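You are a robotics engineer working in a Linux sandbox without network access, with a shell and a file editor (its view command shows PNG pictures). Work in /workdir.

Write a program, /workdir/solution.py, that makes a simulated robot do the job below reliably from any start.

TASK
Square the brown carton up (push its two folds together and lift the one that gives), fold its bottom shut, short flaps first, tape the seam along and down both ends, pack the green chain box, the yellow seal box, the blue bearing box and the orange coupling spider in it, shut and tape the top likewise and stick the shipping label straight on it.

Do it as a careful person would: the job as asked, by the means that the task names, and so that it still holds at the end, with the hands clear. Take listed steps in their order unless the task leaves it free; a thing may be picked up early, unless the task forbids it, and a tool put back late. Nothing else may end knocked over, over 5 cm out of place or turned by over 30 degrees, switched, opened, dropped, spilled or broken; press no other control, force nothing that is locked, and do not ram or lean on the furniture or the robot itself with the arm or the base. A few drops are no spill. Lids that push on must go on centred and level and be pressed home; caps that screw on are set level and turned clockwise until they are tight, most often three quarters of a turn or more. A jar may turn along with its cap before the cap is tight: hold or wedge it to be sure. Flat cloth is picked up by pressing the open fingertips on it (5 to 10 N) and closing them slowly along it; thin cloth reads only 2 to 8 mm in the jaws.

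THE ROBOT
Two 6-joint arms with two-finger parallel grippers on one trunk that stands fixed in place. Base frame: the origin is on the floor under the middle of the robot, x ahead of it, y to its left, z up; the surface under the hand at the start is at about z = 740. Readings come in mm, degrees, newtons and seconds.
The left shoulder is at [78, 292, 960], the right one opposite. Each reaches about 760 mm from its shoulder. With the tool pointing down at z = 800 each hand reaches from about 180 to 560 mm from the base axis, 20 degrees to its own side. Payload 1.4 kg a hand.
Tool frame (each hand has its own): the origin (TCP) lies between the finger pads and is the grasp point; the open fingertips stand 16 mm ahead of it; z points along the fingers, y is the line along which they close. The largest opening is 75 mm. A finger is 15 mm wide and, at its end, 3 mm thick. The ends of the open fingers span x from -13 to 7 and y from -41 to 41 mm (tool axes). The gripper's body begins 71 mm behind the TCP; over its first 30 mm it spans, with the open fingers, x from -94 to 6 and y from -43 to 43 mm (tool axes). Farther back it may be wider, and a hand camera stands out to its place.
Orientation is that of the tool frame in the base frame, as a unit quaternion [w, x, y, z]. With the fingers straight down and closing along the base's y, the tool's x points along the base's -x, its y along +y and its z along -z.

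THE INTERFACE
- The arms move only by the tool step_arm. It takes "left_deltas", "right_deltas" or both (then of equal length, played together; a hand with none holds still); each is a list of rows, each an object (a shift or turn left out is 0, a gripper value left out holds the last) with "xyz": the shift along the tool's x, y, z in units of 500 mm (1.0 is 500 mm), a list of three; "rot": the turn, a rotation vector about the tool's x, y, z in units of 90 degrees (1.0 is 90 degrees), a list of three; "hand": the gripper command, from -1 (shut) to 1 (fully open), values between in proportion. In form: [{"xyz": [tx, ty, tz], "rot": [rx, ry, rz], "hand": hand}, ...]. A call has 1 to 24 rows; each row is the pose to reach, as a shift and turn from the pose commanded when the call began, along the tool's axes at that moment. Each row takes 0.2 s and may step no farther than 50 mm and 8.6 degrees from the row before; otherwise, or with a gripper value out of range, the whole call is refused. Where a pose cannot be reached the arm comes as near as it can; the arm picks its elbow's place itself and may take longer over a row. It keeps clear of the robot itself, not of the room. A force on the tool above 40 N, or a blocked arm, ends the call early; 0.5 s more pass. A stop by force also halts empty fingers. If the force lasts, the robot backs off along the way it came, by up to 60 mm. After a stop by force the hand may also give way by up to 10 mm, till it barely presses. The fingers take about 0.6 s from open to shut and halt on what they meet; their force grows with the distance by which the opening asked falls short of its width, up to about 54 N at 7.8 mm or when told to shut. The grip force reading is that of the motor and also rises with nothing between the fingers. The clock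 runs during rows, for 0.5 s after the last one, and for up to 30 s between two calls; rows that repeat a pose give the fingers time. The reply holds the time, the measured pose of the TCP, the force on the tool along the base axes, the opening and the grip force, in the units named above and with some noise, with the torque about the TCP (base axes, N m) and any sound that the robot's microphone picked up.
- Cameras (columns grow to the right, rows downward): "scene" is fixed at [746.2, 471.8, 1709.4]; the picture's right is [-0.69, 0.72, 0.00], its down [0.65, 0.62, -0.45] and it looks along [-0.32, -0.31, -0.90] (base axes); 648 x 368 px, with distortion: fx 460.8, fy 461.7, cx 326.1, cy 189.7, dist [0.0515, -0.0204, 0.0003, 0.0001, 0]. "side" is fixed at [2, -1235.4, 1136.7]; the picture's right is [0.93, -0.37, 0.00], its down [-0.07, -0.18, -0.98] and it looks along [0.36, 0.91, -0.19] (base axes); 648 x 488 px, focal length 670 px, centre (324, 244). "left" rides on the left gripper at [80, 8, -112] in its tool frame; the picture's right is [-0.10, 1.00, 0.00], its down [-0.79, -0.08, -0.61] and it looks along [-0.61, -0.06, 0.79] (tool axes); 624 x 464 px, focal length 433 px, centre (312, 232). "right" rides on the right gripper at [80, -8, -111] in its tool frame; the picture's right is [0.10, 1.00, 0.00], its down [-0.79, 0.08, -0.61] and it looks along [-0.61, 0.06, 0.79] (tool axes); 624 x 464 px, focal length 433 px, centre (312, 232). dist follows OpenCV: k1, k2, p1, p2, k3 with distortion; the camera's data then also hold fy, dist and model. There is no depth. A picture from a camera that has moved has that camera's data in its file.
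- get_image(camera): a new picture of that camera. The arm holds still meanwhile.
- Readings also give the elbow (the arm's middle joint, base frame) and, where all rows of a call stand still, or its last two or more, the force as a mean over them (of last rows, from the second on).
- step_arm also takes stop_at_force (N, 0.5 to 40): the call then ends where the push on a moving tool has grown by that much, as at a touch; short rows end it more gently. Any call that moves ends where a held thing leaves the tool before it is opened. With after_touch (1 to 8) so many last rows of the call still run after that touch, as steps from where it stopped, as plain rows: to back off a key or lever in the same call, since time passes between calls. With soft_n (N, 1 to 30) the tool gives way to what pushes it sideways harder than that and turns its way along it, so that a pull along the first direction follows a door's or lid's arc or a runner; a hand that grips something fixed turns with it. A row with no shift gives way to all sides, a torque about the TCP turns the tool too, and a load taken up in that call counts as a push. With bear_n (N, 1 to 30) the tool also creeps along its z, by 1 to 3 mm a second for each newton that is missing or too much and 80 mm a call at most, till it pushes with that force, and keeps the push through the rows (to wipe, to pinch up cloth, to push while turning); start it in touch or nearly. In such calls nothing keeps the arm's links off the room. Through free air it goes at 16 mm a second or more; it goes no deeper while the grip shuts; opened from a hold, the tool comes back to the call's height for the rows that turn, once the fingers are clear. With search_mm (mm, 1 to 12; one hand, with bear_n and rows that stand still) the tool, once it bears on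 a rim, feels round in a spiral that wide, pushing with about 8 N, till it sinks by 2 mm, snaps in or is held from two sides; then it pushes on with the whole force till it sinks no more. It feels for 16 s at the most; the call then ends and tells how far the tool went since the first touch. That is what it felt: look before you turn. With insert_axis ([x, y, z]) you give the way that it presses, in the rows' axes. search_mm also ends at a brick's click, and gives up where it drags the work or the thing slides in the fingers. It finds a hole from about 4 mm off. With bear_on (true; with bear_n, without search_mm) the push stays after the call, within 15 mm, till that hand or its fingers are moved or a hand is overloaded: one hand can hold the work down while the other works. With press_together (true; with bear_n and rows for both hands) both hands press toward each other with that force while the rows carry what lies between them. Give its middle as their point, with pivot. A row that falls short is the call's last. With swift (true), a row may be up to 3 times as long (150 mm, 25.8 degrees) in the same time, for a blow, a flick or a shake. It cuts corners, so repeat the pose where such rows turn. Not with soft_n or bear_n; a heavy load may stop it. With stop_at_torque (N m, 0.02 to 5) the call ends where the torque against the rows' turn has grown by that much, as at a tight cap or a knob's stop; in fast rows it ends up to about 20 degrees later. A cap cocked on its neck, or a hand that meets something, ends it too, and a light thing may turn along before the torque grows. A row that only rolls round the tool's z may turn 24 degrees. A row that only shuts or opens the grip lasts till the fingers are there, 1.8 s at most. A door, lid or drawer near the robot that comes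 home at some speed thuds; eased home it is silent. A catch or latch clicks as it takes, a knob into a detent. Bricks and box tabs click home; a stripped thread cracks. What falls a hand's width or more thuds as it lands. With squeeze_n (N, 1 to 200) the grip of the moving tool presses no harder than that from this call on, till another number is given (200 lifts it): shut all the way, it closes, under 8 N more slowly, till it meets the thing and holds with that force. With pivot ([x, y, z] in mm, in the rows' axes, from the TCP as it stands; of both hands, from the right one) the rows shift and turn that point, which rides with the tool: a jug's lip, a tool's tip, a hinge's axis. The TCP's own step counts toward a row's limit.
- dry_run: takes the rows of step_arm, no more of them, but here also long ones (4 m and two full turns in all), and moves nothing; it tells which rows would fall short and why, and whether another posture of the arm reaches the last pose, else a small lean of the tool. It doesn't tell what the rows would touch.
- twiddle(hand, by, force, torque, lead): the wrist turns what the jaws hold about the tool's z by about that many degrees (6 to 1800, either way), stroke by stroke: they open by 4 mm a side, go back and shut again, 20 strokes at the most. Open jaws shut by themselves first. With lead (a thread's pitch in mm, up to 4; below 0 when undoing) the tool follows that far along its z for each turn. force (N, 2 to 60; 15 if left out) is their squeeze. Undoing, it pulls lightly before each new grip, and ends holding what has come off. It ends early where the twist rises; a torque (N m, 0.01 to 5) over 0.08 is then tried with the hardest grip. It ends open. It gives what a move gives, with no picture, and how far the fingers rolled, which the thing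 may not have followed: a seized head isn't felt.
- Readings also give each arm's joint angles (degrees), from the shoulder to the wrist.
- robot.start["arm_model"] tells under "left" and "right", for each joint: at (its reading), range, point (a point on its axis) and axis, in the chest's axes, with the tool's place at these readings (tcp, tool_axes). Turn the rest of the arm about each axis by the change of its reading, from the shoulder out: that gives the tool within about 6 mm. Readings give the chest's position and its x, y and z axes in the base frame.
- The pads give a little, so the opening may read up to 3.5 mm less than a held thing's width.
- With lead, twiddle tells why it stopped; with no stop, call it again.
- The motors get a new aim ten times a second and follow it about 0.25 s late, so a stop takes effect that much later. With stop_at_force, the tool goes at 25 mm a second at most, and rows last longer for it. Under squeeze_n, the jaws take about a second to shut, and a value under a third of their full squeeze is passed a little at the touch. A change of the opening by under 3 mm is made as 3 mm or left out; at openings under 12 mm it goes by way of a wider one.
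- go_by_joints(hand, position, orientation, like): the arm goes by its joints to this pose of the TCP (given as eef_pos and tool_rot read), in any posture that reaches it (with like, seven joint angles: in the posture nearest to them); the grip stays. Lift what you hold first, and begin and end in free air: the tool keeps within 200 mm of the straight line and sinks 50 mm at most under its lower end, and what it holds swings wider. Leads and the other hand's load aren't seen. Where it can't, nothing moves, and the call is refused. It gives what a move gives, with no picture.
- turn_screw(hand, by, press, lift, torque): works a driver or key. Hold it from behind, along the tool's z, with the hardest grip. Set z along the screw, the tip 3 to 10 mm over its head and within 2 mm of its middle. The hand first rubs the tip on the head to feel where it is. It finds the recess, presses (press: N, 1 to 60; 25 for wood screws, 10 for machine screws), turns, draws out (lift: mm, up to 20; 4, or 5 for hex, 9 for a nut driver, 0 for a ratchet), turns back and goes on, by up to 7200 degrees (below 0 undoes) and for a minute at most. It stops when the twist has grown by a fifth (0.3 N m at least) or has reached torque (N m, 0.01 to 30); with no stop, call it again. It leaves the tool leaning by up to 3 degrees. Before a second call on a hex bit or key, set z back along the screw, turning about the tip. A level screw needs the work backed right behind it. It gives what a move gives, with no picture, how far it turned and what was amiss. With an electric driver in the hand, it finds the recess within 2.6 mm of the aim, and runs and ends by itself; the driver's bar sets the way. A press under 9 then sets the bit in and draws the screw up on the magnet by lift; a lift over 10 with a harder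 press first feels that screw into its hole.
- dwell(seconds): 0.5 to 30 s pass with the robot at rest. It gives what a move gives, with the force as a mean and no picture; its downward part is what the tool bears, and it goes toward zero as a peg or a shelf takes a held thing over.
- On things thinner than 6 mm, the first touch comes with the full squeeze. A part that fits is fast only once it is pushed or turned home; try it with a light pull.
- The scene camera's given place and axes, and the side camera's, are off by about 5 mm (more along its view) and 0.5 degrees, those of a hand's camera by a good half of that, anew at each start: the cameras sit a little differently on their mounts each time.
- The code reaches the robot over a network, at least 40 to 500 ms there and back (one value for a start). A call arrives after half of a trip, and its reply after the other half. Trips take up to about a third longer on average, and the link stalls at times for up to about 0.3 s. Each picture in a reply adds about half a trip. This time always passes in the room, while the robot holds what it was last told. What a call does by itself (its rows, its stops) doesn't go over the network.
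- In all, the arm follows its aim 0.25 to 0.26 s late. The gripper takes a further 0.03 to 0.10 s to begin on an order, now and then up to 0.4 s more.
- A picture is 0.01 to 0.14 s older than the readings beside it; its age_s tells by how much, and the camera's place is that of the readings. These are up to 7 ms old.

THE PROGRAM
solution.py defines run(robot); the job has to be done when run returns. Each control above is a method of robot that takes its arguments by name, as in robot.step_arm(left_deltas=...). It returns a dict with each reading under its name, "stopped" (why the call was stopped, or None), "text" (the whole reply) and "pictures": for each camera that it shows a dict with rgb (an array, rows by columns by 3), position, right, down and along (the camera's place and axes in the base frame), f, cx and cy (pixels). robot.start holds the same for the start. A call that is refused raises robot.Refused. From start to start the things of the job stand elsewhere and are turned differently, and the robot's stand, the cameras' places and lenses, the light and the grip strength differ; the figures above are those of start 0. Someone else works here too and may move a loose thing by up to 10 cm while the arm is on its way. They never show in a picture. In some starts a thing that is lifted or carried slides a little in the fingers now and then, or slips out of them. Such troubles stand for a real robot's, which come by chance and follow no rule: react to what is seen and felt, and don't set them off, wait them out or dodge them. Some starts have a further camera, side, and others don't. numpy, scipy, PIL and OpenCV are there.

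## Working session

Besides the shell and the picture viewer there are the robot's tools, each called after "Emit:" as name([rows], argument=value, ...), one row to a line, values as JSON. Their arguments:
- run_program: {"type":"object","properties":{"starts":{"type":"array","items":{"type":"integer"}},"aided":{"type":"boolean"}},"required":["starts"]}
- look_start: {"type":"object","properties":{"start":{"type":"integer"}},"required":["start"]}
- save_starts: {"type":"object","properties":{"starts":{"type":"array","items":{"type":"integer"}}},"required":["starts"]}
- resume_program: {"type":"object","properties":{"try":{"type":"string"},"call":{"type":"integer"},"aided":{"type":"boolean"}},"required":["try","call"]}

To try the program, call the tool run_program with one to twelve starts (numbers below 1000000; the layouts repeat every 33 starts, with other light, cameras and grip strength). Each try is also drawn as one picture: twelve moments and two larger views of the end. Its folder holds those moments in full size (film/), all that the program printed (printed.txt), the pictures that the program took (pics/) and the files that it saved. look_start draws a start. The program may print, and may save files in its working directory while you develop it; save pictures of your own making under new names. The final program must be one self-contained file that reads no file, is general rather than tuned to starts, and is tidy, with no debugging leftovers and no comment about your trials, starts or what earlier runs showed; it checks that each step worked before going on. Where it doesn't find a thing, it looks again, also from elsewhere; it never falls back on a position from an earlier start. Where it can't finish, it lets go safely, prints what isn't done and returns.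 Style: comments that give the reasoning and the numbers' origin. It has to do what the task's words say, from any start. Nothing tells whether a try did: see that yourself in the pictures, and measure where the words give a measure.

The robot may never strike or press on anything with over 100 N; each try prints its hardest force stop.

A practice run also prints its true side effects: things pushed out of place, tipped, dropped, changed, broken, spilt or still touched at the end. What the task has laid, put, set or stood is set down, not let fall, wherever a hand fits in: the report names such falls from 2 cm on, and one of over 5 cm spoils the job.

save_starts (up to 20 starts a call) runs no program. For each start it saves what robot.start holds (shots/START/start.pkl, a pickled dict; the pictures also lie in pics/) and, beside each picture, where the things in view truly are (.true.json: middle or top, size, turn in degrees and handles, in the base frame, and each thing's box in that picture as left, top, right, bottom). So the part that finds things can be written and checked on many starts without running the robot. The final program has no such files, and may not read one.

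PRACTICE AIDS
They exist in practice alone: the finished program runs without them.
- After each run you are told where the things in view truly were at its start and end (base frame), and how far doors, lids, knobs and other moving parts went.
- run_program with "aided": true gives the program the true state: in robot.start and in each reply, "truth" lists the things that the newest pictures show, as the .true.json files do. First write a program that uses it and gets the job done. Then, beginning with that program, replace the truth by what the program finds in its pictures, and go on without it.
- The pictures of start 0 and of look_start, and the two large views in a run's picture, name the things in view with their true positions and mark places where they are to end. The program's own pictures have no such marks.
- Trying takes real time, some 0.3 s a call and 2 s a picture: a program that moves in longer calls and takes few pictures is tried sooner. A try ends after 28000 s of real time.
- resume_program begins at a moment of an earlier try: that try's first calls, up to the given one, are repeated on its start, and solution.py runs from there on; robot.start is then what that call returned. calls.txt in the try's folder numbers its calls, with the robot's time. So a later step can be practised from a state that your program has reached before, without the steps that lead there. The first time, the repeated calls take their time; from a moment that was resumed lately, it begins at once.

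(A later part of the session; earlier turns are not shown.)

```bash
cd /workdir && ls && wc -l src/*.py
```

```text
__pycache__
dev
pics
runs
shots
solution.py
src
start0
   86 src/a_base.py
  127 src/b_arm.py
  220 src/c_rig.py
  292 src/d_eyes.py
  187 src/e_things.py
  165 src/f_survey.py
  193 src/g_handle.py
  126 src/h_carton.py
  105 src/i_square.py
   48 src/j_tip.py
  130 src/k_flaps.py
   77 src/z_dev.py
 1756 total
```

```bash
cd /workdir && cat src/a_base.py src/b_arm.py src/c_rig.py
```

```text
"""Erect a flat carton, tape its bottom, pack it, tape its top and label it.

Lengths are in mm, angles in degrees, forces in N, all in the robot's base frame.
"""
import math

import cv2
import numpy as np
from scipy.optimize import least_squares
from scipy.spatial.transform import Rotation

X, Y, Z = np.eye(3)
TABLE = 740.0


class Trouble(Exception):
    """A step did not work and could not be made to."""


class Slipped(Trouble):
    """A held thing has left the fingers."""


# ------------------------------------------------------------------ geometry

def vec(*numbers):
    return np.array(numbers, float)


def unit(v):
    v = np.asarray(v, float)
    return v / np.linalg.norm(v, axis=-1, keepdims=True)


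def norm(v):
    return np.linalg.norm(v, axis=-1)


def sin(degrees):
    return np.sin(np.radians(degrees))


def cos(degrees):
    return np.cos(np.radians(degrees))


def wrap(degrees, period=360):
    return (degrees + period / 2) % period - period / 2


def heading(degrees):
    return vec(cos(degrees), sin(degrees), 0)


def bearing(v):
    return math.degrees(math.atan2(v[1], v[0]))


def turn(rotvec):
    """Matrix of a rotation vector given in degrees."""
    return Rotation.from_rotvec(np.radians(rotvec)).as_matrix()


def rotvec(R):
    return np.degrees(Rotation.from_matrix(R).as_rotvec())


def frame(z, x=None, y=None):
    """Axes (as columns) with this z and with x or y as near to the given one as can be."""
    z = unit(z)
    if x is None:
        x = np.cross(y, z)
    x = unit(x - z * (x @ z))
    return np.column_stack([x, np.cross(z, x), z])


class Box:
    """An obstacle: middle, half sizes and axes."""

    def __init__(self, middle, half, axes=np.eye(3)):
        self.middle, self.half, self.axes = vec(*middle), vec(*half), axes

    def distance(self, points):
        d = np.abs((points - self.middle) @ self.axes) - self.half
        return norm(np.maximum(d, 0)) + np.minimum(d.max(-1), 0)


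# ---------------------------------------------------------------------- arms

# Link lengths and joint ranges as robot.start["arm_model"] gives them (its third joint is fixed).
UPPER_ARM, FOREARM, FOREARM_BEND = 264.0, math.hypot(245, 60), math.degrees(math.atan2(60, 245))
RANGE = vec([-148, 173], [-88, 118], [2, 175], [-88, 88], [2, 178], [-118, 118])
JOINTS = [0, 1, 3, 4, 5, 6]
# N m per radian that each joint gives way, from the lag of the readings under known loads.
STIFFNESS = vec(270, 220, 220, 12.3, 12.3, 11)
FINGERTIP = vec(1, 0, 16)


def hand_balls(opening):
    """Balls (x, y, z, radius; tool frame) that cover the fingers, the gripper's body and its camera."""
    w = opening / 2
    fingers = [(x, side * (w + y), z, r) for side in (-1, 1)
               for x, y, z, r in ((0, 2, 8, 8), (-8, 5, -14, 16), (-22, 8, -42, 26), (-62, 8, -54, 24))]
    return vec(*fingers, (-22, 0, -88, 40), (-66, 0, -88, 40), (-44, 0, -135, 33),
               (20, 0, -124, 13), (48, 0, -120, 13), (82, 0, -114, 24))


# Among an arm's balls (12 of the links, then those of the hand, then the load's): the hand without its fingertips.
HAND_BODY = np.r_[14:16, 18:26]


class Arm:
    """One arm's kinematics and state. Postures and poses are the true ones, not the readings: the arm's joints
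    are off by `offset`, its base is shifted and tilted by `seat`, and its camera by `mount`."""

    def __init__(self, name):
        self.name = name
        self.side = 1 if name == 'left' else -1
        self.base = vec(60, 300 * self.side, 960)
        self.offset, self.seat, self.mount, self.trim = np.zeros((4, 6))
        self.held, self.load = None, np.zeros((0, 4))
        self.reading = self.aim = self.force = None
        self.opening = 75.0
        self.bench_tone = vec(4.8, 0.55, 0.58)

    @property
    def q(self):
        return self.reading + self.offset

    @property
    def pose(self):
        return self.fk(self.q)

    @property
    def tip(self):
        p, R = self.pose
        return p + R @ FINGERTIP

    def fk(self, q):
        p, R = self.chain(q)
        tilt = turn(self.seat[3:])
        return self.base + self.seat[:3] + (p - self.base) @ tilt.T, tilt @ R

    def chain(self, q, links=False):
        """TCP and tool axes as the robot reckons them; with links, also balls that cover the arm."""
        q = np.moveaxis(np.asarray(q, float), -1, 0)[..., None]
        azimuth, yaw, roll = -self.side * q[0], -self.side * (90 - q[4]), -self.side * q[5]
        out, across = cos(azimuth) * X + sin(azimuth) * Y, cos(azimuth) * Y - sin(azimuth) * X

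        def lean(angle):
            return sin(angle) * out + cos(angle) * Z

        shoulder = self.base + 20 * out
        elbow = shoulder + UPPER_ARM * lean(q[1])
        pitch_joint = elbow + FOREARM * lean(q[1] + q[2] - FOREARM_BEND)
        ahead, under = lean(q[1] + q[2] + q[3]), lean(q[1] + q[2] + q[3] + 90)
        wrist = pitch_joint + 74 * ahead
        z = cos(yaw) * ahead + sin(yaw) * across
        x = cos(roll) * under + sin(roll) * np.cross(z, under)
        p, R = wrist + 166.3 * z + 44 * x, np.stack([x, np.cross(z, x), z], -1)
        if not links:
            return p, R
        knee = elbow + 60 * lean(q[1] + q[2] - 90)
        balls = [shoulder + (elbow - shoulder) * t for t in (0, .25, .5, .75, 1)]
        balls += [knee + (pitch_joint - knee) * t for t in (0, .25, .5, .75, 1)] + [wrist, wrist - 45 * under]
        return p, R, np.stack(balls, -2)

    def ik(self, p, R):
        """Posture for a pose, and how many degrees it has to spare (below 0: out of reach)."""
        tilt = turn(self.seat[3:])
        x, y, z = np.moveaxis(tilt.T @ R, -1, 0)
        w = (p - self.base - self.seat[:3]) @ tilt - 166.3 * z - 44 * x
        azimuth = np.arctan2(w[..., 1], w[..., 0])
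        c, s = np.cos(azimuth), np.sin(azimuth)
        yaw = np.arcsin(np.clip(z[..., 1] * c - z[..., 0] * s, -1, 1))
        dip = np.arctan2(-z[..., 2], z[..., 0] * c + z[..., 1] * s)
        under = -np.stack([c * np.sin(dip), s * np.sin(dip), np.cos(dip)], -1)
        roll = np.arctan2(-(under * y).sum(-1), (under * x).sum(-1))
        a, b = norm(w[..., :2]) - 20 - 74 * np.cos(dip), w[..., 2] + 74 * np.sin(dip)
        span = np.hypot(a, b)
        bend = np.arccos(np.clip((span ** 2 - UPPER_ARM ** 2 - FOREARM ** 2) / (2 * UPPER_ARM * FOREARM), -1, 1))
        lift = np.arctan2(a, b) - np.arctan2(FOREARM * np.sin(bend), UPPER_ARM + FOREARM * np.cos(bend))
        elbow = bend + math.radians(FOREARM_BEND)
        q = np.degrees(np.stack([-self.side * azimuth, lift, elbow, dip - lift - elbow + np.pi / 2,
                                 np.pi / 2 + self.side * yaw, -self.side * roll], -1))
        spare = np.minimum(q - RANGE[:, 0], RANGE[:, 1] - q).min(-1)
        return q, np.minimum(spare, UPPER_ARM + FOREARM - span)

    def give(self, q, point, force):
        """How far the joints give way when the hand pushes with this force at this point."""
        p, R = self.fk(q + np.vstack([np.zeros(6), np.eye(6) * 0.01]))
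        moved = p + R @ (R[0].T @ (point - p[0]))
        lever = (moved[1:] - moved[0]) / math.radians(0.01) / 1000
        return np.degrees(lever @ force / STIFFNESS)

    def balls(self, q, opening=None):
        """Centres and radii of balls that cover the arm, the hand and what it holds."""
        p, R = self.fk(q)
        links = self.chain(q, links=True)[2]
        hand = np.vstack([hand_balls(self.opening if opening is None else opening), self.load])
        centres = p[..., None, :] + hand[:, :3] @ np.swapaxes(R, -1, -2)
        return np.concatenate([links, centres], -2), np.r_[[42] * 5, [38] * 5, 35, 35, hand[:, 3]]

    def camera(self, q, mount=None):
        """Place and axes (right, down, along) of the hand's camera."""
        mount = self.mount if mount is None else mount
        p, R = self.fk(q)
        axes = frame(vec(-.607, -.061 * self.side, .792), x=vec(-.1 * self.side, .995, 0))
        # The mount's turn is taken about the fingertips, so that it leaves their place in the picture alone.
        twist = turn(mount[3:])
        place = FINGERTIP + twist @ (vec(80, 8 * self.side, -111.5) + mount[:3] - FINGERTIP)
        return p + R @ place, R @ twist @ axes


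# -------------------------------------------------------------------- motion

REST = vec(-10, -30, 75, 80, 90, 0)     # a posture high up and out of the other arm's way


class Aim:
    """Where a hand is to be, its opening, and the forces that it is to exert there as (point, force)."""

    def __init__(self, p, R, opening=None, pushes=()):
        self.p, self.R, self.opening, self.pushes = p, R, opening, list(pushes)


def at_tip(tip, R, opening=None, force=None):
    return Aim(tip - R @ FINGERTIP, R, opening, [] if force is None else [(tip, force)])


def tool(towards, lean=0.0, roll=0.0):
    """Tool axes with the fingers down and the camera on the side `towards`. A lean swings the fingertips to that
    side, and a roll swings them to its left."""
    return turn(Z * towards) @ turn(Y * -lean) @ vec(X, -Y, -Z) @ turn(X * roll)


class Rig:
    """Both arms: their readings, straight moves, and planned moves that keep clear of things."""

    def __init__(self, robot):
        self.robot = robot
        self.left, self.right = self.arms = Arm('left'), Arm('right')
        # The plate and the mast of the robot's own stand, and the wall to the left of the bench.
        self.fixtures = [Box((0, 0, 800), (135, 400, 100)), Box((-60, 0, 1200), (55, 55, 400)),
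                         Box((400, 830, 1000), (900, 100, 900))]
        self.things = []
        self.bench = None
        self.heard = []
        self.random = np.random.default_rng(0)
        self.read(robot.start)
        self.resync(self.arms)

    def other(self, arm):
        return self.right if arm is self.left else self.left

    def read(self, reply):
        self.reply = reply
        for arm in self.arms:
            arm.reading = vec(*reply[arm.name + '_joint angles'])[JOINTS]
            w, x, y, z = reply[arm.name + '_tool_rot']
            arm.read_pose = vec(*reply[arm.name + '_eef_pos']), Rotation.from_quat([x, y, z, w]).as_matrix()
            arm.force = vec(*reply[arm.name + '_force'])
            arm.opening = reply[arm.name + '_grip_width']
        if reply.get('heard'):
            self.heard.append(str(reply['heard']))
        return reply

    def resync(self, arms):
        for arm in arms:
            arm.aim = arm.read_pose

    def command(self, arm, aim):
        """The pose to ask for, so that the soft arm truly gets to the aim and pushes as told."""
        q, spare = arm.ik(aim.p, aim.R)
        if spare < -12:
            raise Trouble(f'the {arm.name} hand cannot reach {np.round(aim.p)}')
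        give = sum((arm.give(q, point, force) for point, force in aim.pushes), np.zeros(6))
        return arm.chain(np.clip(q + give + arm.trim - arm.offset, RANGE[:, 0] + 1, RANGE[:, 1] - 1)) + (aim.opening,)

    def move(self, aims, step=25.0, hold=0, **options):
        """Straight moves through each hand's aims, in step with each other. True if nothing stopped them."""
        aims = {arm: way if isinstance(way, list) else [way] for arm, way in aims.items()}
        return self.play({arm: [self.command(arm, aim) for aim in way] for arm, way in aims.items()},
                         step, hold, **options)

    def play(self, poses, step=25.0, hold=0, **options):
        """Cut commanded poses into rows of `step` mm at most (8 degrees per 40 mm) and send them."""
        rows, last = {arm: [] for arm in poses}, {arm: arm.aim for arm in poses}
        for stage in zip(*poses.values()):
            legs = {arm: (*last[arm], p - last[arm][0], rotvec(last[arm][1].T @ R), opening)
                    for arm, (p, R, opening) in zip(poses, stage)}
            count = max(1, *(math.ceil(max(norm(leg[2]) / step, norm(leg[3]) / min(8, step / 2)))
                             for leg in legs.values()))
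            for arm, (p, R, shift, spin, opening) in legs.items():
                rows[arm] += [(p + shift * k / count, R @ turn(spin * k / count), opening)
                              for k in range(1, count + 1)]
                last[arm] = rows[arm][-1][:2]
        for way in rows.values():
            way += way[-1:] * hold
        for first in range(0, len(next(iter(rows.values()))), 24):
            deltas = {}
            for arm, way in rows.items():
                p0, R0 = arm.aim
                deltas[arm.name + '_deltas'] = [
                    {'xyz': ((p - p0) @ R0 / 500).tolist(), 'rot': (rotvec(R0.T @ R) / 90).tolist(),
                     **({} if opening is None else {'hand': float(np.clip(opening / 37.5 - 1, -1, 1))})}
                    for p, R, opening in way[first:first + 24]]
                arm.aim = way[first:first + 24][-1][:2]
            reply = self.read(self.robot.step_arm(**deltas, **options))
            short = [arm for arm in rows if any(key.startswith(arm.name + ' hand out of reach') for key in reply)]
            # After a stop the robot takes both hands' measured poses as the commanded ones.
            self.resync(self.arms if reply['stopped'] else short)
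            for arm in self.arms:
                if arm.held and arm.opening < arm.held.kind.width - 12:
                    raise Slipped(f'the {self.release(arm).name} slipped out of the fingers')
            if reply['stopped'] or short:
                return False
        return True

    def settle(self, aims, within=1.2, tries=4):
        """Trim out what gravity and the joints' friction leave between free hands and their aims."""
        for _ in range(tries):
            off = [arm for arm, aim in aims.items() if norm(aim.p + aim.R @ FINGERTIP - arm.tip) > within]
            if not off:
                break
            for arm in off:
                arm.trim = np.clip(arm.trim + 0.9 * (arm.ik(aims[arm].p, aims[arm].R)[0] - arm.q), -4, 4)
            self.move({arm: aims[arm] for arm in off}, hold=1)

    def correct(self, arm, error):
        """Trim a hand's later moves by this shift."""
        p, R = arm.pose
        arm.trim = arm.trim + arm.ik(p + error, R)[0] - arm.ik(p, R)[0]

    def release(self, arm):
        thing, arm.held, arm.load = arm.held, None, np.zeros((0, 4))
        return thing

    def grip(self, arm, opening, **options):
        return self.play({arm: [(*arm.aim, opening)]}, hold=3, **options)

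    def shift(self, shifts, step=25.0, **options):
        """Move hands by so much from where they are commanded."""
        return self.play({arm: [(arm.aim[0] + d, arm.aim[1], None)] for arm, d in shifts.items()}, step, **options)

    def relax(self, *arms):
        """Take the push out of hands that press on something, leaving them where they are."""
        self.play({arm: [(*arm.read_pose, None)] for arm in arms}, step=15)

    def wait(self, seconds):
        self.read(self.robot.dwell(seconds=seconds))

    def boxes(self, ignore=()):
        ignore = [*ignore, self.left.held, self.right.held]
        return self.fixtures + [box for thing in self.things if thing not in ignore for box in thing.boxes()]

    def room(self, ways, ignore=()):
        """Over all the hands' aims: the least joint travel to spare, and the least gap to what is not to be touched."""
        postures = {arm: arm.ik(vec(*(aim.p for aim in way)), vec(*(aim.R for aim in way))) for arm, way in ways.items()}
        spare = min(spare.min() for _, spare in postures.values())
        if spare < -12:
            return spare, spare
        return spare, min(self.clearance(arm, postures[arm][0], max(aim.opening or 0 for aim in way), ignore,
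                                         postures.get(self.other(arm), [REST])[0], low=True).min()
                          for arm, way in ways.items())

    def clearance(self, arm, q, opening=None, ignore=(), partner=None, low=False):
        """Least gap between the arm in postures q and the table, the things, the fixtures and the other arm.
        With `low`, the fingers and their load are meant to be at the table."""
        centres, radii = arm.balls(q, opening)
        gap = (centres[..., 2] - TABLE - radii)[..., HAND_BODY if low else slice(None)].min(-1)
        for box in self.boxes(ignore):
            gap = np.minimum(gap, (box.distance(centres[..., 2:, :]) - radii[2:]).min(-1))
        other = self.other(arm)
        theirs, their_radii = other.balls(other.q if partner is None else partner)
        squared = ((centres ** 2).sum(-1)[..., None] + (theirs ** 2).sum(-1)[..., None, :]
                   - 2 * centres @ np.swapaxes(theirs, -1, -2))
        gap = np.minimum(gap, (np.sqrt(np.maximum(squared, 0)) - radii[:, None] - their_radii).min((-1, -2)))
        own = norm(centres[..., 12:, None, :] - centres[..., None, :4, :]) - radii[12:, None] - radii[:4]
        return np.minimum(gap, own.min((-1, -2)))

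    def route(self, arm, goal, opening, margin=25.0):
        """Corners of a way through joint space; the margin shrinks toward ends that have less."""
        start = arm.q
        ends = self.clearance(arm, np.array([start, goal]), opening)
        t = np.linspace(0, 1, 14)[:, None]

        def free(corners):
            q = corners[:, :-1, None] + t * np.diff(corners, axis=1)[:, :, None]
            q = q.reshape(len(corners), -1, 6)
            p = arm.fk(q)[0]
            need = np.minimum(margin, np.minimum(ends[0] - 3 + 0.15 * norm(p - p[:, :1]),
                                                 ends[1] - 3 + 0.15 * norm(p - p[:, -1:])))
            return (self.clearance(arm, q, opening) >= need).all(1)

        if free(np.array([[start, (start + goal) / 2, goal]]))[0]:
            return [goal]
        for spread, count in ((10, 1), (20, 1), (15, 2), (30, 1), (25, 2), (40, 2), (25, 3), (40, 3)):
            share = np.linspace(0, 1, count + 2)[:, None]
            corners = np.repeat((start + share * (goal - start))[None], 150, 0)
            noise = self.random.normal(0, spread, (150, 1, 6)) + self.random.normal(0, spread / 2, (150, count, 6))
            corners[:, 1:-1] = np.clip(corners[:, 1:-1] + noise, RANGE[:, 0] + 8, RANGE[:, 1] - 8)
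            corners[:, 1:-1, 2] = np.minimum(corners[:, 1:-1, 2], 165)
            corners[:, 1:-1, 2] = np.maximum(corners[:, 1:-1, 2], 30)
            good = corners[free(corners)]
            if len(good):
                return list(good[np.abs(np.diff(good, axis=1)).max(-1).sum(-1).argmin()][1:])
        return None

    def go(self, arm, goal, opening=None, step=42.0):
        """Bring a hand through free air to an aim or a posture."""
        arm.trim = np.zeros(6)
        if isinstance(goal, Aim):
            opening, final = goal.opening, self.command(arm, goal)
            goal = arm.ik(goal.p, goal.R)[0]
        else:
            final = arm.chain(goal - arm.offset) + (opening,)
        for _ in range(3):
            corners = self.route(arm, goal, max(arm.opening, opening or 0))
            if corners is None:
                raise Trouble(f'no free way for the {arm.name} arm')
            poses, q = [], arm.q
            for corner in corners:
                p, R = arm.fk(np.linspace(q, corner, 20))
                length = max(norm(np.diff(p, axis=0)).sum() / step,
                             norm(rotvec(np.swapaxes(R[:-1], 1, 2) @ R[1:])).sum() / 7)
                for posture in np.linspace(q, corner, math.ceil(length * 1.1) + 1)[1:]:
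                    poses.append(arm.chain(posture - arm.offset) + (opening,))
                q = corner
            if self.play({arm: poses[:-1] + [final]}, step=48, hold=1):
                return
        raise Trouble(f'the {arm.name} arm was stopped on its way')
```

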